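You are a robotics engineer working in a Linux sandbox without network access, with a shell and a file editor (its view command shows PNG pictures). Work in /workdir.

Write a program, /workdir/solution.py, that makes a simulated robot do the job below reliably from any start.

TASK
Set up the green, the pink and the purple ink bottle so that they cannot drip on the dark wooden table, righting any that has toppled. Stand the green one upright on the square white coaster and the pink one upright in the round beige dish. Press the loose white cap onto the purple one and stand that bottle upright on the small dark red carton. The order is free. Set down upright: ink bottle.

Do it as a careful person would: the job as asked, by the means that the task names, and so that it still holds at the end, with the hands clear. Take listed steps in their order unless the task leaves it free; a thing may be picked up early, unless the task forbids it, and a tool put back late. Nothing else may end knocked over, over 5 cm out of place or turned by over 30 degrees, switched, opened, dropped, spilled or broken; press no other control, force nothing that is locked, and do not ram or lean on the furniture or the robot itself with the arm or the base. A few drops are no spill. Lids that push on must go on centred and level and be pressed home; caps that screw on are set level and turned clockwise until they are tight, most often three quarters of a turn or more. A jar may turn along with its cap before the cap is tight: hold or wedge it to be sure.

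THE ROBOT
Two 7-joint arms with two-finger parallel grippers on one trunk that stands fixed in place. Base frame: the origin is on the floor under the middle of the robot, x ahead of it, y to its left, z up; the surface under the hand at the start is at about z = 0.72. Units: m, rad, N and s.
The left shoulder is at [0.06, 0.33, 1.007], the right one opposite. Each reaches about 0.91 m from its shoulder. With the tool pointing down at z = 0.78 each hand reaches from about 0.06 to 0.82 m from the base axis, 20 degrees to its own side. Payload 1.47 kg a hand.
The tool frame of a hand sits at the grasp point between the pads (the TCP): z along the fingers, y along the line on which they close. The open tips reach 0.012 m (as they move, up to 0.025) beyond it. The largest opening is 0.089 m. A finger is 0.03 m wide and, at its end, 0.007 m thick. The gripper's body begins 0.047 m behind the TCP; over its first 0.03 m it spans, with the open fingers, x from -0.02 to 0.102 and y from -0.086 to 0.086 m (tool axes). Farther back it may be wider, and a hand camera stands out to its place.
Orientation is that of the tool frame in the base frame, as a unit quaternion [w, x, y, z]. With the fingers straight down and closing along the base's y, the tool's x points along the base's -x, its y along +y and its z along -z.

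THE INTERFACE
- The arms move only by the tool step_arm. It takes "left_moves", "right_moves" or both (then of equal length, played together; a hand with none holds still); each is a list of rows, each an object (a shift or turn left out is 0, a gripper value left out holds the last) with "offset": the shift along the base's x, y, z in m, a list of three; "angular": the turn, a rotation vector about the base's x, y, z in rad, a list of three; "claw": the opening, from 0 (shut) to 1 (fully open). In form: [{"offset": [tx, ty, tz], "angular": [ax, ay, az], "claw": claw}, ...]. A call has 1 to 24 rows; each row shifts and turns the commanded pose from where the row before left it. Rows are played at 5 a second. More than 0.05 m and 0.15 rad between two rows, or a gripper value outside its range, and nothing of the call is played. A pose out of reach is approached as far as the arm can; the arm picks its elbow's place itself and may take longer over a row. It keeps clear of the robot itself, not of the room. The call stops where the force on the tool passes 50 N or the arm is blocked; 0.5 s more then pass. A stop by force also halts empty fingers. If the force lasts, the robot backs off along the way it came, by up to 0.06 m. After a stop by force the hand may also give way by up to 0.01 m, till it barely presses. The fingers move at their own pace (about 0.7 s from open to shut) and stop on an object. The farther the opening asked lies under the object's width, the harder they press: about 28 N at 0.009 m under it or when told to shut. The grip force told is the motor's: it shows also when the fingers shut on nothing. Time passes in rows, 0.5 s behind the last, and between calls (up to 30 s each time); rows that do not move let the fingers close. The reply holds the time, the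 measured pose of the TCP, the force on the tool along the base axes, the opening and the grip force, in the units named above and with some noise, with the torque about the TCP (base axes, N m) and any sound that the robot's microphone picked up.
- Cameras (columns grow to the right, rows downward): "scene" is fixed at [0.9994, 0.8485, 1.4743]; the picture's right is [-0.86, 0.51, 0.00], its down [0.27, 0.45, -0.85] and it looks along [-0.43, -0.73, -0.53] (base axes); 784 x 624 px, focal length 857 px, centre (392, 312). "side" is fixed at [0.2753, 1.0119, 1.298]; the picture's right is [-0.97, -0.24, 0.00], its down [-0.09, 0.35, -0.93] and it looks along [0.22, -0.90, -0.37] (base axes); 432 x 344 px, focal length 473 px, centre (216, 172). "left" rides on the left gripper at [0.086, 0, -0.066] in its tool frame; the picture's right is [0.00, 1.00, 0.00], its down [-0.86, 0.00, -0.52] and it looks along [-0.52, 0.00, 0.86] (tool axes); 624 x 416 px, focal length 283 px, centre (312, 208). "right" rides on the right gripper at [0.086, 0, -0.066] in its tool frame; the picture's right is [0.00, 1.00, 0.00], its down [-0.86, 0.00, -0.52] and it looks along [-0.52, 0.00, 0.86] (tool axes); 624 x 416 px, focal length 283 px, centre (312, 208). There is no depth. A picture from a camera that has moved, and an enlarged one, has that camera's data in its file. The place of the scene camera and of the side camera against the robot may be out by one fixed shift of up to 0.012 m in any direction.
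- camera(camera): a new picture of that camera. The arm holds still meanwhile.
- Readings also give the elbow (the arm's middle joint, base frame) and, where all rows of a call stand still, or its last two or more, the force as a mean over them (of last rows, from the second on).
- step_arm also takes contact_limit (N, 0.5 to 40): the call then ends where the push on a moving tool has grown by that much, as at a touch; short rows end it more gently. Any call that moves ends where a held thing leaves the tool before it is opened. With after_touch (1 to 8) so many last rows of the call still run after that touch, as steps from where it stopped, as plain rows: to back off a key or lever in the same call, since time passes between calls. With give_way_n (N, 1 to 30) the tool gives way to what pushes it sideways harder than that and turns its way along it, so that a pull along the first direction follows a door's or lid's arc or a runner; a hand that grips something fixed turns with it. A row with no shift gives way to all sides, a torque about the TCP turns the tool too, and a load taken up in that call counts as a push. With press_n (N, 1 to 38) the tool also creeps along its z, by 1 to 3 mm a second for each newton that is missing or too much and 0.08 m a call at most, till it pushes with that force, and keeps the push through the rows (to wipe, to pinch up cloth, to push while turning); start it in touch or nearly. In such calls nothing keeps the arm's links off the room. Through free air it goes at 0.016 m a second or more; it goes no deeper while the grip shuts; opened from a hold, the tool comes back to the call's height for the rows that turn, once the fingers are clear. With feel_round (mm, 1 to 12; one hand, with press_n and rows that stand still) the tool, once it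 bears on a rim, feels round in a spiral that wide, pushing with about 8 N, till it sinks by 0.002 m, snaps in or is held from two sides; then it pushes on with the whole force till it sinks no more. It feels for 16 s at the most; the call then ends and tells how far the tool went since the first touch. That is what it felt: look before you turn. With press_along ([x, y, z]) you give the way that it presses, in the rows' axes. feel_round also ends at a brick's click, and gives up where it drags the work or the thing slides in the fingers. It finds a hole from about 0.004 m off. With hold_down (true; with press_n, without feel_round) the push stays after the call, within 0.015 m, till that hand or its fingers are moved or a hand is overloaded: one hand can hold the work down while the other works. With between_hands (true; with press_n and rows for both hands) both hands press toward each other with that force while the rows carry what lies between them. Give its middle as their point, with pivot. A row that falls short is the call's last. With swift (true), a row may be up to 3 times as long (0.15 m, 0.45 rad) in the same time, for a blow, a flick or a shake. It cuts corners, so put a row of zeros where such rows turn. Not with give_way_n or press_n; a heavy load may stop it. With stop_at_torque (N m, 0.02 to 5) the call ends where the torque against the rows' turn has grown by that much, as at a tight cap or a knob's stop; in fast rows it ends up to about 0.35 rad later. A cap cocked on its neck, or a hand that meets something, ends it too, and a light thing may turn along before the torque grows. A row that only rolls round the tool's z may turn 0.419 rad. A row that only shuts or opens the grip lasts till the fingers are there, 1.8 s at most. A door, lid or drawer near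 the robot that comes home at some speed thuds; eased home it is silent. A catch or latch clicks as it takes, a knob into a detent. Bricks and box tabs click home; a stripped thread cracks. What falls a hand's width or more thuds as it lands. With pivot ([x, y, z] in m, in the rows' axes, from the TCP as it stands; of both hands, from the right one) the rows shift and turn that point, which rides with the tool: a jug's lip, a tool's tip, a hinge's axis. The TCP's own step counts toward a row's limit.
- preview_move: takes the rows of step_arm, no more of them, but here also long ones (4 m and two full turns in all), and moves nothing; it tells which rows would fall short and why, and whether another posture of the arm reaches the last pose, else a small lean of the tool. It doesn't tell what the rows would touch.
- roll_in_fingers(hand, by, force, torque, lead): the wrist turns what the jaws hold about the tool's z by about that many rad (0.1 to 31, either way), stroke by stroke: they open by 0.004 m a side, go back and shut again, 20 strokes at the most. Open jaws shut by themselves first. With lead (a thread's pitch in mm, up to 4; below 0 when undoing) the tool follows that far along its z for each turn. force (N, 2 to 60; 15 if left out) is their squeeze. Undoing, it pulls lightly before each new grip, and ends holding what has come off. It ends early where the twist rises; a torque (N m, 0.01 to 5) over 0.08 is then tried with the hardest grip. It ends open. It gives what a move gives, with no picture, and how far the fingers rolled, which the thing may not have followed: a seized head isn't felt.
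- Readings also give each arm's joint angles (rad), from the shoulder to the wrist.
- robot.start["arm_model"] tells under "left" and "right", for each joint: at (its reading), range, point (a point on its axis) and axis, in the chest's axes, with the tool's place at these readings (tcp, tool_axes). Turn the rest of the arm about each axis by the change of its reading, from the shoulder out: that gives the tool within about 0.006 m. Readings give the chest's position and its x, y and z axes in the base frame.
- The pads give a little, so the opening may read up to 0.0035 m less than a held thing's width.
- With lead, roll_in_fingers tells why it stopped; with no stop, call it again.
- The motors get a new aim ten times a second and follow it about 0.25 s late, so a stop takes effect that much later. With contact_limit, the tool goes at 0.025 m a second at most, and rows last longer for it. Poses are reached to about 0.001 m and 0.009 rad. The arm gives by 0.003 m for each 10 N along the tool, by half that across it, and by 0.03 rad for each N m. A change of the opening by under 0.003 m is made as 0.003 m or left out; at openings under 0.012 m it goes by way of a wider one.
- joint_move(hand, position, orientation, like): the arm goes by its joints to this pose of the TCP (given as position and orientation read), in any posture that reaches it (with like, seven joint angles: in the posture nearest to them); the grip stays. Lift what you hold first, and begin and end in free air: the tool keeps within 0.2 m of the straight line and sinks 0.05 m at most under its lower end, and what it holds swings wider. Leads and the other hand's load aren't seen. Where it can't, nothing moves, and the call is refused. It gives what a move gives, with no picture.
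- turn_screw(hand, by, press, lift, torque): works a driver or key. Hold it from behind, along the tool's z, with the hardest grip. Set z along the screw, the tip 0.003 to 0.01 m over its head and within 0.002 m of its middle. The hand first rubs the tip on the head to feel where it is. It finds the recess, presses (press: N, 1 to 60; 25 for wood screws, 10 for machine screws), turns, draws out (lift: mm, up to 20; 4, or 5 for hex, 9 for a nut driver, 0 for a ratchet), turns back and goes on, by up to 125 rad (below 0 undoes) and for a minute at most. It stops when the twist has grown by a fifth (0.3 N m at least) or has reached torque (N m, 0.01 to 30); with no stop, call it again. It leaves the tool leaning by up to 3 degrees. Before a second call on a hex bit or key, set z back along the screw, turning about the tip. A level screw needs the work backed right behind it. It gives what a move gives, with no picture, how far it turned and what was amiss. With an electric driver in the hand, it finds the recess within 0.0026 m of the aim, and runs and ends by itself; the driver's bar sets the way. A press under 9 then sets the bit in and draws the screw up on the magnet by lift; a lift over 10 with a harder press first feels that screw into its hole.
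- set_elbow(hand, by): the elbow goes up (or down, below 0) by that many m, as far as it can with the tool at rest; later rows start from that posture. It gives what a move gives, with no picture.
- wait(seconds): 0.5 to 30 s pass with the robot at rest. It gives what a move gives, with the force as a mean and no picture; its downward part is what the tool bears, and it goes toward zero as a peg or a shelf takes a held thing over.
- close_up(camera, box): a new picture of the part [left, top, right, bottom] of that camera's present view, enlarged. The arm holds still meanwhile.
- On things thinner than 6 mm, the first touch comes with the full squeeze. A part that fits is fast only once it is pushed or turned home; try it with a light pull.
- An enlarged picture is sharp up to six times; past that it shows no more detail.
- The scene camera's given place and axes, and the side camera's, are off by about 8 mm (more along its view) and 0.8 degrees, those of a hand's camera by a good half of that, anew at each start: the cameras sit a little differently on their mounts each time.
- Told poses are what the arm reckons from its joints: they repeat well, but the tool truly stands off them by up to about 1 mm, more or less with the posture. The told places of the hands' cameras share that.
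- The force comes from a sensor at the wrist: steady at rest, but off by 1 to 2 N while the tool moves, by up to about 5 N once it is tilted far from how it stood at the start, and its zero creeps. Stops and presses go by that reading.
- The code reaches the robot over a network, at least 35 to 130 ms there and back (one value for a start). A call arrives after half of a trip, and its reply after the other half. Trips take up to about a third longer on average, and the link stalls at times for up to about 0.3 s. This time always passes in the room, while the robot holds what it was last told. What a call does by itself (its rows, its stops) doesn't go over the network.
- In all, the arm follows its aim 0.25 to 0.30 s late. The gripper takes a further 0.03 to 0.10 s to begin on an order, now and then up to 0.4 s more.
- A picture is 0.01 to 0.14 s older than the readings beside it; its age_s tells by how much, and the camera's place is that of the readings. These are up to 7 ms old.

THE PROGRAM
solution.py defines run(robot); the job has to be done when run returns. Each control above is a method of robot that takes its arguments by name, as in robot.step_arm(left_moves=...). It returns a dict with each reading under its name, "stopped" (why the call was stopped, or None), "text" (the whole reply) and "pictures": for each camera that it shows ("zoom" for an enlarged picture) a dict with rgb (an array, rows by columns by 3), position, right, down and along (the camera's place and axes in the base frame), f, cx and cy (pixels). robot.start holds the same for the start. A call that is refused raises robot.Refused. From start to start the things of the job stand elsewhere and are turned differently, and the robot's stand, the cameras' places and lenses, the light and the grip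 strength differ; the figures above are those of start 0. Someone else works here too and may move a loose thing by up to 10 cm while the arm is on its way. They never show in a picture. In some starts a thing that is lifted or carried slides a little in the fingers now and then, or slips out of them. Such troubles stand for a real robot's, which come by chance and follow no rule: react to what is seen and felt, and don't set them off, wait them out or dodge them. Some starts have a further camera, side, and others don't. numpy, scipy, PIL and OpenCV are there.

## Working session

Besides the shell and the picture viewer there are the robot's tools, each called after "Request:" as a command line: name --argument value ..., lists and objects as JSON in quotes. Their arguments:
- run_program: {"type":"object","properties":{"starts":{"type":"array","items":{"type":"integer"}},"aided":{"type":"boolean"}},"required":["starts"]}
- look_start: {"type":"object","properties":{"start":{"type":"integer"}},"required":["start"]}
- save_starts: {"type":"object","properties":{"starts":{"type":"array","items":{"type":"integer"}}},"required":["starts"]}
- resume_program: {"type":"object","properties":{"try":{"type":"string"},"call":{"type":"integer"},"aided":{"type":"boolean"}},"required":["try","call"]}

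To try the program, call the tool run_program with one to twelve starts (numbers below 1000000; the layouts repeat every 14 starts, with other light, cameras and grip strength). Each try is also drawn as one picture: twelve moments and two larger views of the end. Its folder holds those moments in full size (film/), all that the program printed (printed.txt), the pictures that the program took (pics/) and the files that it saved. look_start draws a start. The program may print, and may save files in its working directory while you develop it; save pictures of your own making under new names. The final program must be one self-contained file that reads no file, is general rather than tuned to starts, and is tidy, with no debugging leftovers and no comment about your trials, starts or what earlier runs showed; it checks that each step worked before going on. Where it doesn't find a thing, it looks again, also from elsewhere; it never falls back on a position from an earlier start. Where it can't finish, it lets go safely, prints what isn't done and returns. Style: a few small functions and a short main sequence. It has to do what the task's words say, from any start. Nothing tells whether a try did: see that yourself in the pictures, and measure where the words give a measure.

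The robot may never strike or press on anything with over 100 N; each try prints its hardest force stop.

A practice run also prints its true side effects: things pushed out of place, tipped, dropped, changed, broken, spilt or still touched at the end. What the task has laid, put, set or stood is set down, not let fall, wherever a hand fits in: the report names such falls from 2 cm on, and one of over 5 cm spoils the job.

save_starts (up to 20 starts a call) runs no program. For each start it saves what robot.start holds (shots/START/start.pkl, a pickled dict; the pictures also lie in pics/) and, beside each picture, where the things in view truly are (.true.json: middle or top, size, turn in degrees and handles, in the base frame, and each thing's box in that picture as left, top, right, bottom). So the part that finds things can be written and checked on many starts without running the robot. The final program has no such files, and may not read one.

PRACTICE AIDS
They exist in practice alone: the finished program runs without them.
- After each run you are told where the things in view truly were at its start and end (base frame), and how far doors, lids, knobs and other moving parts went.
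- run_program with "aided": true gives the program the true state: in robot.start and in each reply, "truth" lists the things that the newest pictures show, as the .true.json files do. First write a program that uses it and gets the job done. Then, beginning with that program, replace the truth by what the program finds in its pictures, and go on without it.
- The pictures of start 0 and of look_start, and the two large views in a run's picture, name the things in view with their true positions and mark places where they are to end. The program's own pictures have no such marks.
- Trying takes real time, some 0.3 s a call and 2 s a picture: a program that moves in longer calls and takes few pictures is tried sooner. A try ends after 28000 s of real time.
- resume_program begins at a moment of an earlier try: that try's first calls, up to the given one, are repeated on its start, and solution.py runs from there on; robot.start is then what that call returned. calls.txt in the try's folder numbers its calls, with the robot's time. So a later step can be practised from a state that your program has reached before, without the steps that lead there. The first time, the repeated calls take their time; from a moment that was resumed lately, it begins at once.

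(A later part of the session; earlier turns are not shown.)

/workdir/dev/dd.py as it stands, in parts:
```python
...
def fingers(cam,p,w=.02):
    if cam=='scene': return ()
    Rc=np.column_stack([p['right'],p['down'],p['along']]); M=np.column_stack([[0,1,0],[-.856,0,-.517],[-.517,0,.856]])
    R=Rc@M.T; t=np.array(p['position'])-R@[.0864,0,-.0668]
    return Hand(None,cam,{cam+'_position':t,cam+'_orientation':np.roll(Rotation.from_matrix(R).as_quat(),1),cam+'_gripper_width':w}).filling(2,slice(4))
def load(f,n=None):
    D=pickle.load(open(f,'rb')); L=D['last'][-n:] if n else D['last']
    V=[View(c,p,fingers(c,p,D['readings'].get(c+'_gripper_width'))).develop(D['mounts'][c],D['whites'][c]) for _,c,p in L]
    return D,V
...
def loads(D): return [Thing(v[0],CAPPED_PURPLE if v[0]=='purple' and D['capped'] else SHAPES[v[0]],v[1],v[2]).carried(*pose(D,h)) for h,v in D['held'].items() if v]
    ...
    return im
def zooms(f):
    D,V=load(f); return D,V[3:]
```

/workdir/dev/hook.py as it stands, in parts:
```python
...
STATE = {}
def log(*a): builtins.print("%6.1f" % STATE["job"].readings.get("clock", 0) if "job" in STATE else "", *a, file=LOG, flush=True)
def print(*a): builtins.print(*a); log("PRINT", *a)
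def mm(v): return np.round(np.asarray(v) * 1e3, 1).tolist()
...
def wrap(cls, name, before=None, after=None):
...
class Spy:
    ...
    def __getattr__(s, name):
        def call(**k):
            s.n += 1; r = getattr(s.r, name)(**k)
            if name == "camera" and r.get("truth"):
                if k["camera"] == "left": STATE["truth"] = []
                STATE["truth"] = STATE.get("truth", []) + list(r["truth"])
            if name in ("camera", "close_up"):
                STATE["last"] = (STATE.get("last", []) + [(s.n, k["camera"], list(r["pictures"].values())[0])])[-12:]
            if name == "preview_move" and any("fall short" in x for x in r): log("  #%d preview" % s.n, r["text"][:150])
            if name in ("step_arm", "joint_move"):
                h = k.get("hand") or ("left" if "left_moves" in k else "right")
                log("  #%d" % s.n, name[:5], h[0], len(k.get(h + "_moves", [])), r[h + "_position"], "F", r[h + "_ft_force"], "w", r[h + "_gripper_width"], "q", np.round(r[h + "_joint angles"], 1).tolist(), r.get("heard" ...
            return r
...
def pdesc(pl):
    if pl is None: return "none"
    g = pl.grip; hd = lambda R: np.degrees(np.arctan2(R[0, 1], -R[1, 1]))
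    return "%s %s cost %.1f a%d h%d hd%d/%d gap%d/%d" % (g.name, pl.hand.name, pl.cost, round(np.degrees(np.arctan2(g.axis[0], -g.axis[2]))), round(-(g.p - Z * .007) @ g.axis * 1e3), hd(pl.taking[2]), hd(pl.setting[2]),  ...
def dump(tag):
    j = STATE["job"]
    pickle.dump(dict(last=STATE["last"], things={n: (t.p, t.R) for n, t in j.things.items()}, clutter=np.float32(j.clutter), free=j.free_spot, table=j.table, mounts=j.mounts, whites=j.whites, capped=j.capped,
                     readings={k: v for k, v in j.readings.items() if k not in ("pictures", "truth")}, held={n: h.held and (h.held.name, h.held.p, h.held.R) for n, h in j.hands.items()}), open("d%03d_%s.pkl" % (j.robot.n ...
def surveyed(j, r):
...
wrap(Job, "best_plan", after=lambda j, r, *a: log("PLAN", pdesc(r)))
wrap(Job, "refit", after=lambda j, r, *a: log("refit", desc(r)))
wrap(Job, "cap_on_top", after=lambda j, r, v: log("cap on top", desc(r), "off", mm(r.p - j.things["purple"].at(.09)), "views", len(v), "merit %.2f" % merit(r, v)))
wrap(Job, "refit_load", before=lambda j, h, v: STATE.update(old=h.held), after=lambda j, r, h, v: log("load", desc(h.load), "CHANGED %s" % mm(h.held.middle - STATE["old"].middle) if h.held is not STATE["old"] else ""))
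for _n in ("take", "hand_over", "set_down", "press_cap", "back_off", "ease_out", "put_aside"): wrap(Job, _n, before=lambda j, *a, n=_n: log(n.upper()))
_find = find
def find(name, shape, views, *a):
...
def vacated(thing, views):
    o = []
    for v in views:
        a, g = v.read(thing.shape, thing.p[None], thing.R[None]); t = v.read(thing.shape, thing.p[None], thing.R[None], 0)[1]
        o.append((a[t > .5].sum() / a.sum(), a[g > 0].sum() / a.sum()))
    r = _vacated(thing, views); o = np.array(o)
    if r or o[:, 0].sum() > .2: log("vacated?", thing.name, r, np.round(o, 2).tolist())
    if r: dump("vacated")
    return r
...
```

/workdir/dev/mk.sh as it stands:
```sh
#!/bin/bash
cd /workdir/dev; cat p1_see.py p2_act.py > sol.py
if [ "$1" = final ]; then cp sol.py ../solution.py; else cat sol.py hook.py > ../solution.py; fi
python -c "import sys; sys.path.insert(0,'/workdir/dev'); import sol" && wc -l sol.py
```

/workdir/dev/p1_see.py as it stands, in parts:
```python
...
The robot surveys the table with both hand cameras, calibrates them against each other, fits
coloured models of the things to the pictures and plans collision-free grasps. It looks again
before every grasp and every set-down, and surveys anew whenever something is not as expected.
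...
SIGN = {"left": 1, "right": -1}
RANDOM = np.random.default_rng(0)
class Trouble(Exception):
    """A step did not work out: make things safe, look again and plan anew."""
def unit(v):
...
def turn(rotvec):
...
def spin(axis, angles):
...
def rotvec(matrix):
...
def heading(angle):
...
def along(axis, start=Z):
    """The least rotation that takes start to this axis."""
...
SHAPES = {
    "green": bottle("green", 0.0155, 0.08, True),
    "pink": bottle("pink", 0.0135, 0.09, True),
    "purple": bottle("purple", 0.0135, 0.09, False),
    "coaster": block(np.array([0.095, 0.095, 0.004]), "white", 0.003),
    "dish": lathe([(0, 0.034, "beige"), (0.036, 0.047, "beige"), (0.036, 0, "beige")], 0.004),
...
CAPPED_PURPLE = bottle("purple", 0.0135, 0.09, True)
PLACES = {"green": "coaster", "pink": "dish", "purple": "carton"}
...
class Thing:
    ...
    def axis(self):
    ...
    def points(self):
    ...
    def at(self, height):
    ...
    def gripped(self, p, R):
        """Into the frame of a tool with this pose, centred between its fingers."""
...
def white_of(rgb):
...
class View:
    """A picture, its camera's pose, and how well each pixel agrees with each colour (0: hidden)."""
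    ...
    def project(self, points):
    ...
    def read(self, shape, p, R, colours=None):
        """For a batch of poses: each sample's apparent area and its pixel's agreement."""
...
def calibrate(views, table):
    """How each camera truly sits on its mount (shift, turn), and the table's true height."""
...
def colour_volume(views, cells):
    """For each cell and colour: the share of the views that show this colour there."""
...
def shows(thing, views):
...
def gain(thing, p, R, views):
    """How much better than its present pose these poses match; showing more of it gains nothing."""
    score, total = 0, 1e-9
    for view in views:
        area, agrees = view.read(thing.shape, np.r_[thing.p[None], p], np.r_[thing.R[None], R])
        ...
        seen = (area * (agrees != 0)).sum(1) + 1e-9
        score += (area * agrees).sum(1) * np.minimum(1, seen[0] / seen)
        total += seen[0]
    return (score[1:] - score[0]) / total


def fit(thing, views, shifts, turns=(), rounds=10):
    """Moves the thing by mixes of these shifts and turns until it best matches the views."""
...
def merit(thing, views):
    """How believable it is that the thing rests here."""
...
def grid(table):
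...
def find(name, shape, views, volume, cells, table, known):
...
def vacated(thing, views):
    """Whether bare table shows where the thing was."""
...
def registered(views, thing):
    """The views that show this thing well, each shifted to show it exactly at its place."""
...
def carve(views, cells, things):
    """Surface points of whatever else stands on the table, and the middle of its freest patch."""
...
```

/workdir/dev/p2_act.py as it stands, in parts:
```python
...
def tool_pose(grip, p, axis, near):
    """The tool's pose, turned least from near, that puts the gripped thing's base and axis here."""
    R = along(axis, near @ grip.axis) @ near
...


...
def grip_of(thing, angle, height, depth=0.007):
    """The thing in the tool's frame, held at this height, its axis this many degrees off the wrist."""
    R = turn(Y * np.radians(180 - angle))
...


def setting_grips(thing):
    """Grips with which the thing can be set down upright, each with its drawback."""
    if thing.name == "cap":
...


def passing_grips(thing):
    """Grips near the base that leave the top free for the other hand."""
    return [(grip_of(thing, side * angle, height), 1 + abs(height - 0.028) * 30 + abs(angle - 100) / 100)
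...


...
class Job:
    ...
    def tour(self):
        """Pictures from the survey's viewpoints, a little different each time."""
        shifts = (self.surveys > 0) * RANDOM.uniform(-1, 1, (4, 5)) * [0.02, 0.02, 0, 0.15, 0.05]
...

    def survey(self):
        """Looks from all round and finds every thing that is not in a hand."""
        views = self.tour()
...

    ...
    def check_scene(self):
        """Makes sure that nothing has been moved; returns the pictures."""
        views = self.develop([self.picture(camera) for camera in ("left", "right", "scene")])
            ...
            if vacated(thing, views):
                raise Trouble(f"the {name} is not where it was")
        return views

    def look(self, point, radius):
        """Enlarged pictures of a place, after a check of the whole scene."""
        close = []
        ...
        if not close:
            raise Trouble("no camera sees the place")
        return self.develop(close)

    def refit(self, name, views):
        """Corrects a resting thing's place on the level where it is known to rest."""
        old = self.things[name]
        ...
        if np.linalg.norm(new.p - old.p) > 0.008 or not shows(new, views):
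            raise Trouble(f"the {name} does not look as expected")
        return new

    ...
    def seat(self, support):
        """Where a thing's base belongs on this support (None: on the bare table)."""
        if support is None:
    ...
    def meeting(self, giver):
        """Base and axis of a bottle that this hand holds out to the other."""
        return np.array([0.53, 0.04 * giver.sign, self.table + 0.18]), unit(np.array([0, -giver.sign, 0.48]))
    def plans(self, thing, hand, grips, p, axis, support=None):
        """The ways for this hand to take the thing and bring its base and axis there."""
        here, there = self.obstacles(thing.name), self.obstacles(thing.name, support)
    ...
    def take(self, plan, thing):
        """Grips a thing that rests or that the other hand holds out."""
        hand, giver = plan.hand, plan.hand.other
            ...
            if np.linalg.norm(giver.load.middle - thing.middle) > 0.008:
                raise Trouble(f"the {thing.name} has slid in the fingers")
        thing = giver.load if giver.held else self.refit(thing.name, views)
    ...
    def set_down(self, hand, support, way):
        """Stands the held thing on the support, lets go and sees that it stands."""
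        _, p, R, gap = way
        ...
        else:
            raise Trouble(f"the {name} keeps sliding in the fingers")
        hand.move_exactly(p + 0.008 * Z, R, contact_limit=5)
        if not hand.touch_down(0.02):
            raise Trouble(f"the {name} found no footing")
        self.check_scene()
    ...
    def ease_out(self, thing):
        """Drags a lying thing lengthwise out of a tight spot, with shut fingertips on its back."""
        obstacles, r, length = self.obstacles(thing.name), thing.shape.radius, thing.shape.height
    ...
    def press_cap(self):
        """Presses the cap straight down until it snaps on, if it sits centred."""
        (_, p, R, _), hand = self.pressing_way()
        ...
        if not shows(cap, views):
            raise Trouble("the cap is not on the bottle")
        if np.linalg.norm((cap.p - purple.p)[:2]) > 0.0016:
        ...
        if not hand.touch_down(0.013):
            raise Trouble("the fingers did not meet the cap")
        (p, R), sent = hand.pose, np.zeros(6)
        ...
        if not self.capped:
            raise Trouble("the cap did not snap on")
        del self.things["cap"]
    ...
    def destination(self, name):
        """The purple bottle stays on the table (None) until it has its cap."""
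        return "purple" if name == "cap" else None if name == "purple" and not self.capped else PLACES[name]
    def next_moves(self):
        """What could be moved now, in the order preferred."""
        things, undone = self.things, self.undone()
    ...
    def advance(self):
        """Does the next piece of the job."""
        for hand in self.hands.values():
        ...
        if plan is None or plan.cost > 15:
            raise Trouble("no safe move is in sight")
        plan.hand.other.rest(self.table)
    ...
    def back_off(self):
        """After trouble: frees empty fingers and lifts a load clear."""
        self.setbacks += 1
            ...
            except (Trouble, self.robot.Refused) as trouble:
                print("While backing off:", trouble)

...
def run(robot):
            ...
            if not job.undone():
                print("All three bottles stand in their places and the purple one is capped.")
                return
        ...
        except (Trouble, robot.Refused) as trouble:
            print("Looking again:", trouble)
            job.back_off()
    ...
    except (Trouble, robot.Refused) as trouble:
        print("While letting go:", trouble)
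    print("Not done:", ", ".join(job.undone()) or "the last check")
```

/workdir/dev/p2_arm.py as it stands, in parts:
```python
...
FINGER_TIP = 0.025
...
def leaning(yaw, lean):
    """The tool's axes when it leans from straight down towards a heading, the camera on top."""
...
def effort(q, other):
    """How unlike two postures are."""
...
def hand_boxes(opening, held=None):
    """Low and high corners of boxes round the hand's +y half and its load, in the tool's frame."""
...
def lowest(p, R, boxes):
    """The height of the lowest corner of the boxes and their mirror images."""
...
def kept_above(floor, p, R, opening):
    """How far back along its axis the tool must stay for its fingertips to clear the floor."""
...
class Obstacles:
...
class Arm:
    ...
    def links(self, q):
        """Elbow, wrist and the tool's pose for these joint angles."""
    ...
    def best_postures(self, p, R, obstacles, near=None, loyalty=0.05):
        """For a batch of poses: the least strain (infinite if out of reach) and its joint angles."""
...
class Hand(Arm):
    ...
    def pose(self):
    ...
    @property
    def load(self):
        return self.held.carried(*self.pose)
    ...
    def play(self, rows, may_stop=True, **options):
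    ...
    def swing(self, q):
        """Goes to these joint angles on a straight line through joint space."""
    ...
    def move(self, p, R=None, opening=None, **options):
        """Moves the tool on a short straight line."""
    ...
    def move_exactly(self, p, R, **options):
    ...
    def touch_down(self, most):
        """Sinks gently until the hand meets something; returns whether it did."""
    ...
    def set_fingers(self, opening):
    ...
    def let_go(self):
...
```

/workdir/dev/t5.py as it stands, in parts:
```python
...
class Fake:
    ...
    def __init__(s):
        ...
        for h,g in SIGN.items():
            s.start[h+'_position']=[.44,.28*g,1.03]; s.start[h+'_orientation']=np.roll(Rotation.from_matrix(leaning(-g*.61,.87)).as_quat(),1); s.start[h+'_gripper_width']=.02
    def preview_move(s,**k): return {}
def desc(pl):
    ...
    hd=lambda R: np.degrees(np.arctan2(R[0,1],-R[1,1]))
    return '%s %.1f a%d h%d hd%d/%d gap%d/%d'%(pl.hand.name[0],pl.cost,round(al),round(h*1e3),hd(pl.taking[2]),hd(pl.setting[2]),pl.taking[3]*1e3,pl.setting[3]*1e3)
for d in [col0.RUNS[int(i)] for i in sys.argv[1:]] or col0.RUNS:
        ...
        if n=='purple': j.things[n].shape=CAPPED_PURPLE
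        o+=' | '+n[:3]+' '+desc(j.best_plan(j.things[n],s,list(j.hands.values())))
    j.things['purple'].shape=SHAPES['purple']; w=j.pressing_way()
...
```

```bash
cd /workdir/dev && cat > p3_job.py <<'E'


# ---------------------------------------------------------------- planning

@dataclass
class Way:
    """A pose of the tool, the arm's posture for it, and the room that it leaves round the hand."""
    cost: float
    p: np.ndarray
    R: np.ndarray
    q: np.ndarray
    gap: float


@dataclass
class Plan:
    cost: float
    hand: Hand
    grip: Thing
    taking: Way
    setting: Way


def grip_of(thing, angle, height, depth=0.007):
    """The thing in the tool's frame, held at this height, its axis this many degrees off the wrist."""
    R = spin(Y, np.radians(180 - angle))
    return replace(thing, p=Z * depth - height * R[:, 2], R=R)


def setting_grips(thing):
    """Grips with which the thing can be set down upright, each with its drawback."""
    if thing.name == "cap":
        choices = [(0, 0.007, 0), (12, 0.007, 0.3), (-12, 0.007, 0.3), (88, 0.017, 3), (-88, 0.017, 3)]
        return [(grip_of(thing, angle, height, 0.019), cost) for angle, height, cost in choices]
    top = thing.shape.height - 0.022 * (thing.shape is not SHAPES["purple"])
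    return [(grip_of(thing, side * angle, top - below), 0.2 * (not 20 <= angle <= 65) + 5 * below)
            for side in (1, -1) for angle in (5, 20, 35, 50, 65, 78, 88) for below in (0.015, 0.026)]


def passing_grips(thing):
    """Grips near the base that leave the top free for the other hand."""
    return [(grip_of(thing, side * angle, height), 1.5 + abs(height - 0.028) * 30 + abs(angle - 100) / 100)
            for side in (1, -1) for angle in (70, 85, 100, 112, 125) for height in np.arange(4, 37, 8) / 1000]


def tool_pose(grip, p, axis, near):
    """The tool's pose, turned least from near, that puts the gripped thing's base and axis here."""
    R = along(axis, near @ grip.axis) @ near
    return p - R @ grip.p, R


def stance(hand, grip, p, axis, obstacles, floor=0.0):
    """The cheapest ways for the hand to have a thing at this place, which may rest on a floor."""
    opening = 2 * grip.shape.radius + 0.008
    boxes = hand_boxes(opening)
    R = along(axis) @ spin(Z, np.arange(24) * np.pi / 12) @ grip.R.T
    back = kept_above(floor, p - R @ grip.p, R, opening)
    p = p - R @ grip.p - back[:, None] * R[:, :, 2]
    cost, q = hand.best_postures(p, R, obstacles, hand.joints if hand.held else None)
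    ways = []
    for i in np.flatnonzero((cost < 5) & (back < 0.0175) & (lowest(p, R, boxes[1:]) > obstacles.table + 0.005)):
        gap = obstacles.gap(p[i], R[i], boxes)
        crowding = 3 * np.exp(-gap / 0.004) + 0.5 * np.exp(-gap / 0.012)
        ways.append(Way(cost[i] + 20 * back[i] + crowding, p[i], R[i], q[i], gap))
    return sorted(ways, key=lambda way: way.cost)[:3]


def opening_for(thing, gap):
    return 2 * thing.shape.radius + 0.008 + np.clip(gap - 0.004, 0, 0.014)


# ---------------------------------------------------------------- the job

# The left hand's survey: x, y, height over the table, heading, lean. It rests at the last one.
VIEWPOINTS = np.array([(0.50, 0.07, 0.31, -0.09, 0.58), (0.72, 0.08, 0.27, -0.17, 0.38),
                       (0.66, 0.28, 0.28, -1.48, 0.91), (0.45, 0.29, 0.31, -0.61, 0.85)])


class Job:
    def __init__(self, robot):
        self.robot, self.readings = robot, dict(robot.start)
        self.hands = left, right = [Hand(robot, name, self.readings) for name in SIGN]
        left.other, right.other = right, left
        self.table, self.mounts, self.whites = 0.72, None, None
        self.things, self.clutter, self.free_spot = {}, np.empty((0, 3)), None
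        self.capped, self.setbacks = False, 0

    # ---- moving

    def obstacles(self, hand, *but):
        things = [thing.points[::2] for name, thing in self.things.items() if name not in but]
        return Obstacles(np.concatenate([self.clutter, *things, *hand.other.parts(5)]), self.table)

    def travel(self, hand, p, R, q, opening=None):
        """Up, across and down to a pose, in a posture like q; a load goes no higher than it must."""
        (start, R0), obstacles = hand.pose, self.obstacles(hand)
        boxes = hand_boxes(max(hand.width, opening or 0), hand.held)
        heights = np.arange(0.03, 0.34, 0.015) if hand.held else np.arange(0.24, 0.03, -0.02)
        ups, overs = (np.array([np.r_[end[:2], max(end[2], self.table + h)] for h in heights]) for end in (start, p))
        costs_up, firsts = hand.best_postures(ups, np.array([R0] * len(ups)), obstacles, hand.joints, 3)
        costs_over, lasts = hand.best_postures(overs, np.array([R] * len(overs)), obstacles, q, 3)

        def room(i):
            _, wrists, ps, Rs = hand.links(np.linspace(firsts[i], lasts[i], 30))
            return min(0.02, lowest(ps, Rs, boxes).min() - self.table, obstacles.distance(wrists).min() - 0.06,
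                       *(obstacles.gap(*pose, boxes) for pose in zip(ps, Rs)))

        best = max(np.flatnonzero(((costs_up < 9) | (ups[:, 2] == start[2])) & (costs_over < 9)), key=room, default=None)
        if best is None or room(best) < -0.004:
            raise Trouble(f"the {hand.name} hand has no free way")
        if ups[best, 2] > start[2]:
            hand.move(ups[best])
        hand.swing(lasts[best])
        if overs[best, 2] > p[2] or opening is not None:
            hand.move(p, R, opening)

    def visit(self, hand, viewpoint, opening=None):
        x, y, height, yaw, lean = viewpoint
        p, R = np.array([x, hand.sign * y, self.table + height]), leaning(hand.sign * yaw, lean)
        if np.linalg.norm(hand.pose[0] - p) > 0.005:
            q = hand.best_postures(p[None], R[None], self.obstacles(hand), hand.joints)[1][0]
            self.travel(hand, p, R, q, opening)

    def rest(self, hand):
        self.visit(hand, VIEWPOINTS[-1])

    # ---- looking

    def picture(self, camera):
        parts = [part for hand in self.hands for part in hand.parts(2)]
        return View(camera, self.robot.camera(camera=camera)["pictures"][camera], parts)

    def develop(self, views):
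        return [view.develop(self.mounts[view.camera], self.whites[view.camera]) for view in views]

    def tour(self):
        """Pictures from the survey's viewpoints, a little different each time."""
        shifts = bool(self.mounts) * RANDOM.uniform(-1, 1, (4, 5)) * [0.02, 0.02, 0, 0.15, 0.05]
        shifts[-1] = 0
        free = [hand for hand in self.hands if not hand.held]
        views = [self.picture(hand.name) for hand in self.hands if hand.held]
        for hand in free:
            self.rest(hand)
        for hand in free:
            hand.set_fingers(0.02)
            for viewpoint in (VIEWPOINTS + shifts)[2 * (len(free) < 2):]:
                self.visit(hand, viewpoint)
                views.append(self.picture(hand.name))
        return views + [self.picture("scene")]

    def survey(self):
        """Looks from all round and finds every thing that is not in a hand."""
        views = self.tour()
        if not self.mounts:
            first = [View(name, self.robot.start["pictures"][name]) for name in SIGN]
            self.mounts, self.table = calibrate(first + views, self.table)
            self.whites = {name: np.median([white_of(v.rgb) for v in views if v.camera == name], axis=0)
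                           for name in self.mounts}
        views, cells = self.develop(views), grid(self.table)
        volume = colour_volume(views, cells)
        held = [hand.held.name for hand in self.hands if hand.held]
        before, self.things = self.things, {}
        for name, shape in SHAPES.items():
            if name in held or name == "cap" and self.capped:
                continue
            if held and name in before and not vacated(before[name], views):
                self.things[name] = before[name]
                continue
            shape = CAPPED_PURPLE if name == "purple" and self.capped else shape
            thing = find(name, shape, views, volume, cells, self.table, list(self.things.values()))
            if name == "cap" and "purple" in self.things:
                thing = max(thing, self.cap_on_top(views), key=lambda cap: merit(cap, views))
            if merit(thing, views) > 0.35:
                self.things[name] = thing
        if not held:
            self.clutter, self.free_spot = carve(views, cells, self.things.values())

    def cap_on_top(self, views):
        purple = self.things["purple"]
        return fit(Thing("cap", SHAPES["cap"], purple.at(0.09), purple.R), views, purple.R.T[:2] * 0.0015)

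    def check_scene(self):
        """Makes sure that nothing has been moved; returns the pictures."""
        views = self.develop([self.picture(camera) for camera in ("left", "right", "scene")])
        for name, thing in self.things.items():
            if vacated(thing, views):
                raise Trouble(f"the {name} is not where it was")
        return views

    def look(self, point, radius):
        """Enlarged pictures of a place, after a check of the whole scene."""
        close = []
        for view in self.check_scene():
            size, centre = np.array(view.rgb.shape[1::-1]), view.project(point)
            distance = np.linalg.norm(point - view.p)
            if (centre > 0).all() and (centre < size).all():
                half = radius * view.f / distance
                box = np.r_[np.maximum(centre - half, 0), np.minimum(centre + half, size)]
                reply = self.robot.close_up(camera=view.camera, box=[int(edge) for edge in box])
                nearer = [part for part in view.blinds if np.linalg.norm(part.mean(0) - view.p) < distance + 0.005]
                close.append(View(view.camera, reply["pictures"]["zoom"], nearer))
        if not close:
            raise Trouble("no camera sees the place")
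        return self.develop(close)

    def look_at(self, thing):
        return self.look(thing.middle, 0.02 + 0.55 * thing.shape.height)

    def refit(self, name, views):
        """Corrects a resting thing's place on the level where it is known to rest."""
        old = self.things[name]
        turns = [] if old.upright else [Z * 0.002 / old.shape.height]
        new = self.things[name] = fit(old, views, [X * 0.002, Y * 0.002], turns)
        if np.linalg.norm(new.p - old.p) > 0.008 or not shows(new, views):
            raise Trouble(f"the {name} does not look as expected")
        return new

    def refit_load(self, hand, views):
        """Finds out whether a held bottle has slid or turned in the fingers."""
        (p, R), load = hand.pose, hand.load
        seen = fit(load, views, R.T[::2] * 0.005, [R[:, 1] * 0.12], rounds=14)
        if gain(load, seen.p[None], seen.R[None], views)[0] > 0.06:
            hand.held = seen.gripped(p, R)

    # ---- planning

    def cheapest(self, choices):
        """The cheapest way or plan; after setbacks, chance has a say."""
        return min(choices, key=lambda choice: choice.cost + 0.4 * self.setbacks * RANDOM.random(), default=None)

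    def seat(self, support):
        """Where a thing's base belongs on this support (None: on the bare table)."""
        if support is None:
            return self.free_spot
        return self.things[support].at(0.005 if support == "dish" else self.things[support].shape.height)

    def meeting(self, giver):
        """Base and axis of a bottle that this hand holds out to the other."""
        return np.array([0.53, 0.04 * giver.sign, self.table + 0.18]), unit(np.array([0, -giver.sign, 0.48]))

    def plans(self, thing, hand, grips, p, axis, support=None):
        """The ways for this hand to take the thing and bring its base and axis there."""
        here, there = self.obstacles(hand, thing.name), self.obstacles(hand, thing.name, support)
        floor = 0 if hand.other.held else thing.points[:, 2].min()
        for grip, drawback in grips:
            takings = stance(hand, grip, thing.p, thing.axis, here, floor)
            for taking, setting in itertools.product(takings, takings and stance(hand, grip, p, axis, there)):
                cost = drawback + taking.cost + setting.cost + 0.03 * effort(taking.q, setting.q)
                yield Plan(cost, hand, grip, taking, setting)

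    def best_plan(self, thing, support):
        """The cheapest plan for either hand; a lying bottle may be taken to be handed over."""
        plans = []
        for hand in self.hands:
            plans += self.plans(thing, hand, setting_grips(thing), self.seat(support), Z, support)
            if not thing.upright and thing.name in PLACES:
                plans += self.plans(thing, hand, passing_grips(thing), *self.meeting(hand))
        return self.cheapest(plans)

    def setting_way(self, hand, support):
        way = self.cheapest(stance(hand, hand.held, self.seat(support), Z, self.obstacles(hand, support)))
        return way if way and way.gap > 0 else None

    def pressing_way(self):
        """The plan that puts shut fingertips on the tip of the purple bottle's cap."""
        tip = Thing("cap", SHAPES["cap"], Z * (FINGER_TIP + 0.022), spin(Y, np.pi))
        return self.cheapest(Plan(way.cost, hand, tip, way, way) for hand in self.hands
                             for way in stance(hand, tip, self.seat("purple"), Z, self.obstacles(hand, "cap", "purple")))

    # ---- acting

    def take(self, plan, thing):
        """Grips a thing that rests or that the other hand holds out."""
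        hand, giver, way = plan.hand, plan.hand.other, plan.taking
        opening = opening_for(thing, way.gap)
        self.travel(hand, way.p - 0.07 * way.R[:, 2], way.R, way.q, opening)
        views = self.look_at(thing)
        if giver.held:
            self.refit_load(giver, views)
            if np.linalg.norm(giver.load.middle - thing.middle) > 0.008:
                raise Trouble(f"the {thing.name} has slid in the fingers")
        thing = giver.load if giver.held else self.refit(thing.name, views)
        p, R = tool_pose(plan.grip, thing.p, thing.axis, way.R)
        if not giver.held:
            p = p - R[:, 2] * kept_above(thing.points[:, 2].min(), p, R, opening)
        hand.move(p - 0.055 * R[:, 2], R)
        hand.engaged = opening
        hand.move_exactly(p, R, contact_limit=6)
        self.check_scene()
        hand.grip(thing)
        self.things.pop(thing.name, None)
        if giver.held:
            giver.let_go()
            self.rest(giver)

    def hand_over(self, giver, support):
        way = self.cheapest(stance(giver, giver.held, *self.meeting(giver), self.obstacles(giver)))
        if way is None or giver.held.name == "cap":
            raise Trouble(f"the {giver.held.name} can be neither set down nor handed over")
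        self.travel(giver, way.p, way.R, way.q)
        self.refit_load(giver, self.look_at(giver.load))
        giver.engaged, load = opening_for(giver.held, 0.03), giver.load
        plan = self.cheapest(self.plans(load, giver.other, setting_grips(load), self.seat(support), Z, support))
        if plan is None or plan.taking.gap < 0.001:
            raise Trouble(f"the other hand cannot get at the {load.name}")
        self.take(plan, load)

    def set_down(self, hand, support, way):
        """Stands the held thing on the support, lets go and sees that it stands."""
        p, R = way.p, way.R
        name, hover = hand.held.name, Z * (0.05 if support == "dish" else 0.025)
        self.travel(hand, p + hover, R, way.q)
        for _ in range(4):
            views = self.look(self.seat(support) + hover * (name != "cap"), 0.09)
            if support:
                self.refit(support, views)
            if name != "cap":
                self.refit_load(hand, views)
            aim, (p, R) = p, tool_pose(hand.held, self.seat(support), Z, R)
            if np.linalg.norm(p - aim) < 0.005 and hand.load.axis[2] > np.cos(0.05):
                break
            hand.move(p + hover, R)
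        else:
            raise Trouble(f"the {name} keeps sliding in the fingers")
        hand.move_exactly(p + 0.008 * Z, R, contact_limit=5)
        if not hand.touch_down(0.02):
            raise Trouble(f"the {name} found no footing")
        self.check_scene()
        load = hand.load
        self.things[name] = replace(load, p=np.r_[load.p[:2], self.seat(support)[2]], R=np.eye(3))
        hand.engaged = opening_for(load, way.gap)
        hand.let_go()
        self.refit(name, self.look_at(load))
        self.rest(hand)

    def put_aside(self, hand):
        """Stands or lays the load on the freest patch of the table."""
        length, middle = hand.held.shape.height, self.free_spot + Z * (FINGER_TIP - 0.005)
        places = [(self.free_spot, Z)] + [(middle - heading(a) * length / 2, heading(a)) for a in range(6)]
        ways = [stance(hand, hand.held, *place, self.obstacles(hand)) for place in places]
        way = self.cheapest(ways[0] or sum(ways, []))
        if way is None:
            raise Trouble(f"there is no place for the {hand.held.name}")
        self.travel(hand, way.p + 0.035 * Z, way.R, way.q)
        hand.play([{"offset": [0, 0, -0.003]}] * 20, contact_limit=3)
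        hand.let_go()

    def ease_out(self, thing):
        """Drags a lying thing lengthwise out of a tight spot, with shut fingertips on its back."""
        r, length, plans = thing.shape.radius, thing.shape.height, []
        for hand in self.hands:
            obstacles = self.obstacles(hand, thing.name)
            for side, stroke, share, aside in itertools.product(
                    (1, -1), (-0.045, 0.045), (0.12, 0.3, 0.5), (-0.006, 0, 0.006)):
                R = leaning(np.arctan2(thing.axis[1], thing.axis[0]) + side * np.pi / 2, 0)
                p, shift = thing.at(share * length) + (r + FINGER_TIP) * Z + aside * R[:, 0], stroke * thing.axis
                gap = min(obstacles.gap(p + t * shift, R, hand_boxes(0)) for t in (0, 0.5, 1))
                room = obstacles.tree.query(thing.at((stroke > 0) * length) + np.outer((0.5, 1), shift))[0].min() - r
                (strain,), (q,) = hand.best_postures(p[None], R[None], obstacles)
                way = Way(strain + np.exp(-gap / 0.004) + np.exp(-room / 0.008) + 10 * stroke, p, R, q, gap)
                plans.append(Plan(way.cost, hand, thing, way, replace(way, p=p + shift)))
        plan = self.cheapest(plans)
        hand, way = plan.hand, plan.taking
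        if plan.cost > 5 or abs(thing.axis[2]) > 0.1:
            return False
        self.travel(hand, way.p + 0.05 * Z, way.R, way.q, 0)
        p = way.p + self.refit(thing.name, self.look_at(thing)).middle - thing.middle
        hand.move_exactly(p + 0.008 * Z, way.R, contact_limit=5)
        if hand.touch_down(0.02):
            hand.play([{"offset": [0, 0, -0.001]}] + [{"offset": ((plan.setting.p - way.p) / 10).tolist()}] * 10,
                      contact_limit=12)
        hand.move(hand.pose[0] + 0.05 * Z)
        return True

    def press_cap(self):
        """Presses the cap straight down until it snaps on, if it sits centred."""
        plan = self.pressing_way()
        if plan is None:
            raise Trouble("the cap is out of reach")
        hand, way = plan.hand, plan.taking
        self.travel(hand, way.p + 0.025 * Z, way.R, way.q, 0.02)
        views = self.look(self.seat("purple"), 0.06)
        purple = self.refit("purple", views)
        cap = self.things["cap"] = self.cap_on_top(list(registered(views, purple)) or views)
        if not shows(cap, views):
            raise Trouble("the cap is not on the bottle")
        if np.linalg.norm((cap.p - purple.p)[:2]) > 0.0016:
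            return self.rest(hand)
        hand.set_fingers(0)
        hand.move_exactly(cap.at(0.022 + FINGER_TIP + 0.007), way.R, contact_limit=5)
        if not hand.touch_down(0.013):
            raise Trouble("the fingers did not meet the cap")
        (p, R), sent = hand.pose, np.zeros(6)
        while not self.capped and sent[2] > -0.045 and self.readings[hand.name + "_ft_force"][2] < 42:
            drift = np.r_[(p - hand.pose[0])[:2] * 0.7, -0.002, rotvec(R @ hand.pose[1].T) * 0.5]
            reply = hand.play([{"offset": drift[:3].tolist(), "angular": drift[3:].tolist()}, {}])
            sent += drift
            self.capped = any(sound in str(reply.get("heard")) for sound in ("snap", "click"))
            if reply["stopped"] or hand.pose[0][2] < p[2] - 0.008:
                break
        hand.play([{"offset": (-sent[:3] / 3).tolist(), "angular": (-sent[3:] / 3).tolist()}] * 3)
        hand.move(p + 0.04 * Z, R)
        if not self.capped:
            raise Trouble("the cap did not snap on")
        del self.things["cap"]
        self.things["purple"] = replace(purple, shape=CAPPED_PURPLE)
        self.rest(hand)

    # ---- deciding

    def stands_on(self, name, support, slack):
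        if name not in self.things or support not in self.things:
            return False
        off = self.things[name].p - self.seat(support)
        return self.things[name].upright and np.linalg.norm(off[:2]) < slack and abs(off[2]) < 0.008

    def undone(self):
        bottles = [name for name in ("pink", "green", "purple") if not self.stands_on(name, PLACES[name], 0.017)]
        return bottles + ["cap"] * (not self.capped)

    def destination(self, name):
        """The purple bottle stays on the table (None) until it has its cap."""
        return "purple" if name == "cap" else None if name == "purple" and not self.capped else PLACES[name]

    def next_moves(self):
        """What could be moved now, in the order preferred."""
        things, undone = self.things, self.undone()
        if "purple" in things and not self.capped:
            pressing = things["purple"].upright and self.pressing_way()
            yield "cap" if pressing and pressing.cost < 3 else "purple"
        yield from (name for name in ("pink", "green") if name in undone)
        if self.capped and "purple" in undone:
            # on the carton it would stand in the way to a pink bottle that lies beside the carton
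            if "pink" not in undone or not {"pink", "purple", "carton"} <= set(things):
                yield "purple"
            elif min(("purple", "carton"), key=lambda n: np.linalg.norm(things[n].p - things["pink"].middle)) == "purple":
                yield "purple"

    def choose_plan(self):
        """The first plan that leaves ample room, or else the cheapest; and a thing that lies too tight."""
        plans, stuck = [], None
        for name in self.next_moves():
            if {name, self.destination(name)} <= {None, *self.things}:
                plan = self.best_plan(self.things[name], self.destination(name))
                if plan and min(plan.taking.gap, plan.setting.gap) > 0.006:
                    return plan, None
                if (plan is None or plan.taking.gap < 0.002) and not self.things[name].upright:
                    stuck = self.things[name]
                plans += [plan] * bool(plan)
        plan = self.cheapest(plans)
        return plan, stuck if plan is None or plan.taking.gap < 0.002 else None

    def deliver(self, hand):
        """Brings the load one step on: to its place, to the other hand, or aside if neither works."""
        support = self.destination(hand.held.name)
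        if self.setbacks > 2:
            self.put_aside(hand)
            return self.survey()
        if support not in {None, *self.things}:
            raise Trouble(f"the {support} is not in sight")
        way = self.setting_way(hand, support)
        return self.set_down(hand, support, way) if way else self.hand_over(hand, support)

    def advance(self):
        """Does the next piece of the job."""
        for hand in self.hands:
            if hand.held:
                return self.deliver(hand)
        if self.stands_on("cap", "purple", 0.0016):
            return self.press_cap()
        plan, stuck = self.choose_plan()
        if stuck and self.ease_out(stuck):
            return self.survey()
        if plan is None or plan.cost > 15:
            raise Trouble("no safe move is in sight")
        self.take(plan, self.things[plan.grip.name])
        self.setbacks = 0

    def back_off(self):
        """After trouble: frees empty fingers and lifts a load clear."""
        self.setbacks += 1
        for hand in self.hands:
            try:
                if hand.held and hand.load.points[:, 2].min() < self.table + 0.13:
                    hand.move(hand.pose[0] + 0.04 * Z)
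                elif hand.engaged and not hand.held:
                    hand.let_go()
            except (Trouble, self.robot.Refused) as trouble:
                print("While backing off:", trouble)


def run(robot):
    job = Job(robot)
    for _ in range(16):
        try:
            job.survey()
            if not job.undone():
                print("All three bottles stand in their places and the purple one is capped.")
                return
            for _ in range(16):
                if job.undone():
                    job.advance()
        except (Trouble, robot.Refused) as trouble:
            print("Looking again:", trouble)
            job.back_off()
    try:
        for hand in job.hands:
            if hand.held:
                job.put_aside(hand)
            job.rest(hand)
    except (Trouble, robot.Refused) as trouble:
        print("While letting go:", trouble)
    print("Not done:", ", ".join(job.undone()) or "the last check")
E
sed -i 's/p1_see.py p2_act.py/p1_see.py p2_arm.py p3_job.py/' mk.sh
python - <<'E'
s=open('hook.py').read()
def rep(a,b):
    global s
    assert s.count(a)>=1,(s.count(a),a)
    s=s.replace(a,b)
rep('hd(pl.taking[2]), hd(pl.setting[2]), pl.taking[3] * 1e3, pl.setting[3] * 1e3','hd(pl.taking.R), hd(pl.setting.R), pl.taking.gap * 1e3, pl.setting.gap * 1e3')
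rep('{n: h.held and (h.held.name, h.held.p, h.held.R) for n, h in j.hands.items()}','{h.name: h.held and (h.held.name, h.held.p, h.held.R) for h in j.hands}')
rep('''STATE["last"] = (STATE.get("last", []) + [(s.n, k["camera"], list(r["pictures"].values())[0])])[-12:]''','''STATE["last"] = (STATE.get("last", []) + [(s.n, k["camera"], dict(list(r["pictures"].values())[0], readings={a: b for a, b in STATE["job"].readings.items() if a[:4] in ("left", "righ")}))])[-9:]''')
rep('''np.round(r[h + "_joint angles"], 1).tolist(), ''','''np.round(r[h + "_joint angles"], 1).tolist(), "dq %.2f" % abs(np.array(k["like"]) - r[h + "_joint angles"]).max() if "like" in k else "", "el", np.round(r[h + "_elbow"], 2).tolist(), ''')
rep('''wrap(Job, "refit",''','''wrap(Job, "take", before=lambda j, pl, t: log("taking", pdesc(pl)))
wrap(Job, "refit",''')
rep('''("take", "hand_over"''','''("hand_over"''')
rep('''_find = find''','''_gain = gain
def gain(t, p, R, v):
    g = _gain(t, p, R, v)
    if len(p) == 1: log("gain %.3f" % g[0], mm(p[0] - t.p), "deg %.0f" % np.degrees(np.arccos(min(1, R[0][:, 2] @ t.axis))))
    return g
_find = find''')
rep('if r or o[:, 0].sum() > .2:','if r or o[:, 0].sum() > max(.2, .35 * o[:, 1].sum()):')
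rep('log("cap on top",','merit(r, v) > .2 and log("cap on top",')
open('hook.py','w').write(s)
s=open('dd.py').read()
a=s.index("    return Hand(None"); b=s.index("def load(")
s=s[:a]+"""    steps=np.array(list(itertools.product((0,1),repeat=3)))
    return [t+(lo+steps*(hi-lo))*[1,sd,1]@R.T for lo,hi in hand_boxes(w)[:4] for sd in (1,-1)]
def blinds(r,pt=None,cam=None):
    P=[part for h in SIGN for part in Hand(None,h,r).parts(2)]
    return P if pt is None else [x for x in P if np.linalg.norm(x.mean(0)-cam)<np.linalg.norm(pt-cam)+.005]
"""+s[b:]
rep("def load(f,n=None):","def load(f,n=None,pt=None):")
rep("fingers(c,p,D['readings'].get(c+'_gripper_width'))","blinds(p.get('readings',D['readings']),pt,np.array(p['position']))")
rep("def zooms(f):\n    D,V=load(f); return D,V[3:]","def zooms(f,what=None):\n    D,V=load(f); t=things(D)[what] if what else loads(D)[0]; D,V=load(f,pt=t.middle); return D,V[3:]")
open('dd.py','w').write(s)
s=open('t5.py').read()
rep("s.start[h+'_gripper_width']=.02","s.start[h+'_gripper_width']=.02; s.start[h+'_joint angles']=[-.7,-.3,.2,2.5,-2,-.9,1.3]")
rep("hd(pl.taking[2]),hd(pl.setting[2]),pl.taking[3]*1e3,pl.setting[3]*1e3","hd(pl.taking.R),hd(pl.setting.R),pl.taking.gap*1e3,pl.setting.gap*1e3")
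rep(",s,list(j.hands.values()))",",s)"); rep("w[0][0]","w.cost")
open('t5.py','w').write(s)
E
./mk.sh && (python t5.py 0 1 2 3 4 5 6 7 > /tmp/o1 & python t5.py 8 9 10 11 12 > /tmp/o2; wait; cat /tmp/o1 /tmp/o2)
python - <<'E'
from dd import *
for f in ('28/d111','28/d153','28/d254','36/d143','37/d236','37/d253','37/d261','37/d343','37/d405'):
    try: D,V=zooms('/workdir/runs/008_start%s_look.pkl'%f)
    except IndexError: continue
    L=loads(D)[0]; h=[k for k,v in D['held'].items() if v][0]; p,R=pose(D,h); o=f+' '+L.name
    for dx,dz,a in ((0,0,0),(.004,0,0),(0,.006,0),(0,0,.15),(-.008,.008,-.25)):
        Q=turn(R[:,1]*a); M=replace(L,p=p+Q@(L.p-p)+R@[dx,0,dz],R=Q@L.R)
        s=fit(M,V,R.T[::2]*.005,[R[:,1]*.12],rounds=14); o+=' | g %.2f e %.1f %.0f°'%(gain(M,s.p[None],s.R[None],V)[0],np.linalg.norm(s.p-L.p)*1e3,np.degrees(np.arccos(min(1,s.axis@L.axis))))
    print(o)
E
```

```text
1155 sol.py
start28 | pin r 2.6 a88 h64 hd-15/59 gap11/26 | gre l 0.8 a35 h65 hd-45/-60 gap17/22 | cap r 0.6 a0 h19 hd75/59 gap23/30 | pur l 0.8 a35 h75 hd-29/-15 gap25/24 | press 0.2 25033 [ 0.48 -0.04] t8
start29 | pin r 2.9 a70 h36 hd-16/75 gap13/30 | gre l 0.4 a20 h65 hd-29/-45 gap22/30 | cap r 2.0 a12 h19 hd89/59 gap10/6 | pur r 0.9 a-50 h75 hd135/-165 gap16/30 | press 0.4 30914 [0.6  0.18] t13
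start30 | pin l 2.5 a100 h28 hd-37/-75 gap12/30 | gre l 0.7 a-35 h65 hd120/89 gap16/30 | cap r 1.0 a0 h19 hd104/180 gap26/11 | pur r 0.9 a50 h75 hd0/44 gap20/30 | press 0.2 30735 [0.6  0.21] t9
start31 | pin r 6.2 a100 h12 hd-15/75 gap0/30 | gre r 0.5 a35 h65 hd29/29 gap27/30 | cap r 0.5 a0 h19 hd75/15 gap17/30 | pur r 0.7 a-50 h75 hd104/164 gap18/30 | press 0.0 24480 [ 0.55 -0.24] t6
start32 | pin l 2.6 a100 h28 hd-9/-75 gap13/30 | gre l 0.6 a35 h65 hd-29/-60 gap28/22 | cap l 0.5 a0 h19 hd-45/-15 gap30/30 | pur l 1.0 a35 h75 hd-60/29 gap30/15 | press 0.1 34931 [ 0.5  -0.03] t9
start33 | pin r 2.4 a88 h64 hd-32/44 gap12/30 | gre l 1.0 a50 h65 hd-29/-45 gap20/16 | cap r 0.5 a0 h19 hd75/44 gap30/30 | pur r 0.7 a35 h75 hd29/29 gap30/29 | press 0.1 22614 [ 0.54 -0.21] t6
start34 | pin r 2.1 a88 h75 hd-31/0 gap12/22 | gre r 0.5 a20 h65 hd29/29 gap28/22 | cap r 0.6 a0 h19 hd0/29 gap13/30 | pur r 0.5 a35 h75 hd44/29 gap30/30 | press 0.1 24376 [ 0.49 -0.24] t9
start35 | pin r 2.5 a100 h28 hd-6/75 gap14/30 | gre l 0.4 a20 h65 hd-29/-60 gap30/30 | cap r 1.6 a-12 h19 hd-45/180 gap30/13 | pur r 2.0 a-20 h75 hd164/164 gap5/16 | press 0.6 31548 [ 0.6  -0.04] t9
start36 | pin r 7.2 a125 h4 hd-5/75 gap0/20 | gre l 0.6 a50 h65 hd-15/-45 gap30/27 | cap r 1.7 a-12 h19 hd-45/0 gap29/6 | pur r 1.7 a-20 h75 hd0/149 gap5/25 | press 2.0 27699 [0.6  0.19] t9
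start37 | pin l 2.6 a100 h28 hd-14/-75 gap12/30 | gre l 0.5 a20 h65 hd-15/-15 gap19/26 | cap l 0.8 a0 h19 hd-90/-29 gap11/30 | pur l 0.7 a35 h75 hd-29/0 gap30/24 | press 0.2 23036 [ 0.49 -0.13] t7
start39 | pin l 2.9 a112 h28 hd-23/-75 gap9/30 | gre l 0.5 a20 h65 hd-60/-75 gap18/30 | cap r 0.7 a0 h19 hd0/15 gap15/30 | pur l 0.7 a35 h75 hd-45/-29 gap17/30 | press 0.2 31959 [0.6  0.19] t10
start40 | pin l 3.8 a85 h28 hd-8/-75 gap8/30 | gre l 0.6 a35 h65 hd-29/-45 gap29/26 | cap r 0.3 a0 h19 hd75/44 gap30/30 | pur r 0.6 a20 h75 hd29/15 gap30/29 | press 0.1 30952 [ 0.49 -0.22] t8
start41 | pin l 5.2 a85 h28 hd-8/-75 gap1/30 | gre l 0.4 a20 h65 hd-29/-75 gap28/30 | cap r 3.4 a-12 h19 hd-75/0 gap26/1 | pur l 2.1 a-35 h64 hd29/89 gap4/30 | press 1.0 36733 [0.6  0.24] t11
28/d111 pink | g 0.16 e 2.5 1° | g 0.27 e 2.5 1° | g 0.18 e 3.2 1° | g 0.30 e 3.2 0° | g 0.46 e 2.7 1°
28/d153 green | g 0.02 e 1.3 0° | g 0.08 e 0.8 0° | g 0.23 e 1.5 0° | g 0.06 e 16.8 12° | g 0.23 e 2.5 1°
28/d254 green | g 0.11 e 2.3 0° | g 0.17 e 2.3 0° | g 0.19 e 2.4 0° | g 0.18 e 2.8 1° | g 0.26 e 12.0 11°
36/d143 green | g 0.04 e 2.6 1° | g 0.18 e 3.0 2° | g 0.25 e 2.8 1° | g 0.07 e 2.8 1° | g 0.20 e 42.6 25°
37/d236 pink | g 0.02 e 1.0 0° | g 0.17 e 0.9 0° | g 0.20 e 1.2 0° | g 0.25 e 1.4 0° | g 0.41 e 1.2 0°
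37/d253 pink | g 0.00 e 0.0 0° | g 0.14 e 0.1 0° | g 0.20 e 0.5 0° | g 0.25 e 0.4 0° | g 0.44 e 0.5 0°
37/d261 pink | g 0.00 e 0.6 0° | g 0.15 e 0.4 0° | g 0.25 e 2.2 1° | g 0.28 e 0.7 0° | g 0.47 e 1.9 1°
37/d343 pink | g 0.01 e 0.9 0° | g 0.10 e 1.0 1° | g 0.38 e 0.9 0° | g 0.19 e 1.7 1° | g 0.46 e 1.2 1°
```

```bash
cd /workdir/dev && sed -i 's|score += (area \* agrees).sum(1) \* np.minimum(1, seen\[0\] / seen)|score += (area * agrees).sum(1) * seen[0] / np.maximum(seen, 0.6 * seen[0])|; s|"""How much better than its present pose these poses match; showing more of it gains nothing."""|"""By what share of the visible surface these poses match better than the present one."""|' p1_see.py && ./mk.sh && cat > t6.py <<'E'
from dd import *
for f in ('28/d111','28/d153','28/d254','36/d143','37/d236','37/d253','37/d261','37/d343','37/d405'):
    try: D,V=zooms('/workdir/runs/008_start%s_look.pkl'%f)
    except IndexError: continue
    L=loads(D)[0]; h=[k for k,v in D['held'].items() if v][0]; p,R=pose(D,h); o=f+' '+L.name
    for dx,dz,a in ((0,0,0),(.004,0,0),(0,.006,0),(0,0,.15),(0,0,-.15),(-.008,.008,-.25),(.008,.008,.3)):
        Q=turn(R[:,1]*a); M=replace(L,p=p+Q@(L.p-p)+R@[dx,0,dz],R=Q@L.R)
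        s=fit(M,V,R.T[::2]*.005,[R[:,1]*.12],rounds=14); o+=' |%.2f %.1f %.0f°'%(gain(M,s.p[None],s.R[None],V)[0],np.linalg.norm(s.p-L.p)*1e3,np.degrees(np.arccos(min(1,s.axis@L.axis))))
    print(o)
E
python t6.py & python t1.py 0 1 3 6 8 12; wait
```

```text
1155 sol.py
28/d111 pink |0.16 2.7 1° |0.28 2.5 1° |0.22 2.5 1° |0.36 2.5 1° |0.18 2.5 1° |0.47 2.5 1° |0.79 2.4 1°
28/d153 green |0.03 2.6 1° |0.10 2.6 1° |0.26 2.5 1° |0.14 0.5 0° |0.07 2.5 1° |0.22 2.2 1° |0.17 16.6 12°
28/d254 green |0.11 2.3 0° |0.18 2.3 0° |0.20 2.3 0° |0.25 2.4 0° |0.11 2.3 0° |0.34 2.3 0° |0.30 21.5 14°
36/d143 green |0.05 3.8 2° |0.22 3.8 2° |0.31 3.3 2° |0.12 3.8 2° |0.11 2.9 1° |0.22 41.5 23° |0.46 13.2 10°
37/d236 pink |0.03 1.2 0° |0.19 1.2 0° |0.24 1.2 0° |0.27 1.3 0° |0.22 1.2 0° |0.49 1.2 0° |0.50 1.1 0°
37/d253 pink |0.00 0.5 0° |0.16 0.4 0° |0.24 0.5 0° |0.27 0.5 0° |0.24 0.4 0° |0.52 0.4 0° |0.51 0.4 0°
37/d261 pink |0.00 0.8 0° |0.17 0.7 0° |0.28 0.7 0° |0.33 0.7 0° |0.31 0.8 0° |0.56 0.6 0° |0.59 0.6 0°
37/d343 pink |0.01 0.7 0° |0.11 0.7 0° |0.41 0.8 0° |0.26 0.7 0° |0.27 0.8 0° |0.49 1.0 1° |0.53 0.9 0°
start28 0.7208|gre 0.7 0.1 1.3 0° 0.60|pin 1.7 -1.3 1.8 0° 0.67|pur 0.7 -0.6 0.8 0° 0.72|coa 0.4 -0.5 0.8 0° 0.89|dis 2.5 -0.1 0.8 0° 0.88|car 1.1 -1.4 0.8 -1° 0.73|cap 1.2 -0.7 0.8 0° 0.85 t 1 12
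start29 0.7198|gre 0.8 -0.2 -0.5 0° 0.57|pin 5.2 3.8 -0.4 32° 0.50|pur 0.2 -0.8 -0.2 0° 0.78|coa 0.0 -0.7 -0.2 0° 0.92|dis 1.4 -0.8 -0.2 0° 0.93|car 1.1 -0.5 -0.2 -1° 0.67|cap 0.5 -0.9 -0.2 0° 0.82 t 1 12
start31 0.7211|gre 2.4 -0.0 1.1 0° 0.67|pin 2.1 0.4 2.2 1° 0.53|pur 1.0 0.0 1.1 0° 0.57|coa 1.9 -0.6 1.1 0° 0.95|dis 3.3 0.0 1.1 0° 0.84|car 2.0 0.2 1.1 1° 0.70|cap 2.4 -0.7 1.1 0° 0.81 t 1 12
start34 0.7219|gre 1.0 -1.0 1.0 0° 0.63|pin 0.2 -2.0 3.0 0° 0.73|pur 1.1 -1.5 1.9 0° 0.87|coa 0.3 -1.3 1.9 0° 0.83|dis 0.2 -2.1 1.9 0° 0.95|car 0.3 -2.1 1.9 0° 0.66|cap 1.1 -1.9 1.9 0° 0.91 t 1 10
start36 0.7198|gre 1.0 -0.0 -0.2 0° 0.65|pin 1.2 1.5 1.0 0° 0.61|pur 0.7 1.0 -0.2 0° 0.90|coa 0.3 0.5 -0.2 0° 0.90|dis 2.0 0.4 -0.2 0° 0.96|car -0.3 -0.7 -0.2 0° 0.62|cap 1.0 -0.2 -0.2 0° 0.94 t 1 10
start41 0.7204|gre 1.7 -0.3 0.1 0° 0.67|pin 1.4 0.2 1.1 0° 0.63|pur 2.5 0.0 0.4 0° 0.82|coa 1.6 -0.2 0.4 0° 0.98|dis 2.3 -1.3 0.4 0° 0.73|car 1.2 -1.4 0.4 -1° 0.46|cap 2.2 -0.7 0.4 0° 0.90 t 1 10
```

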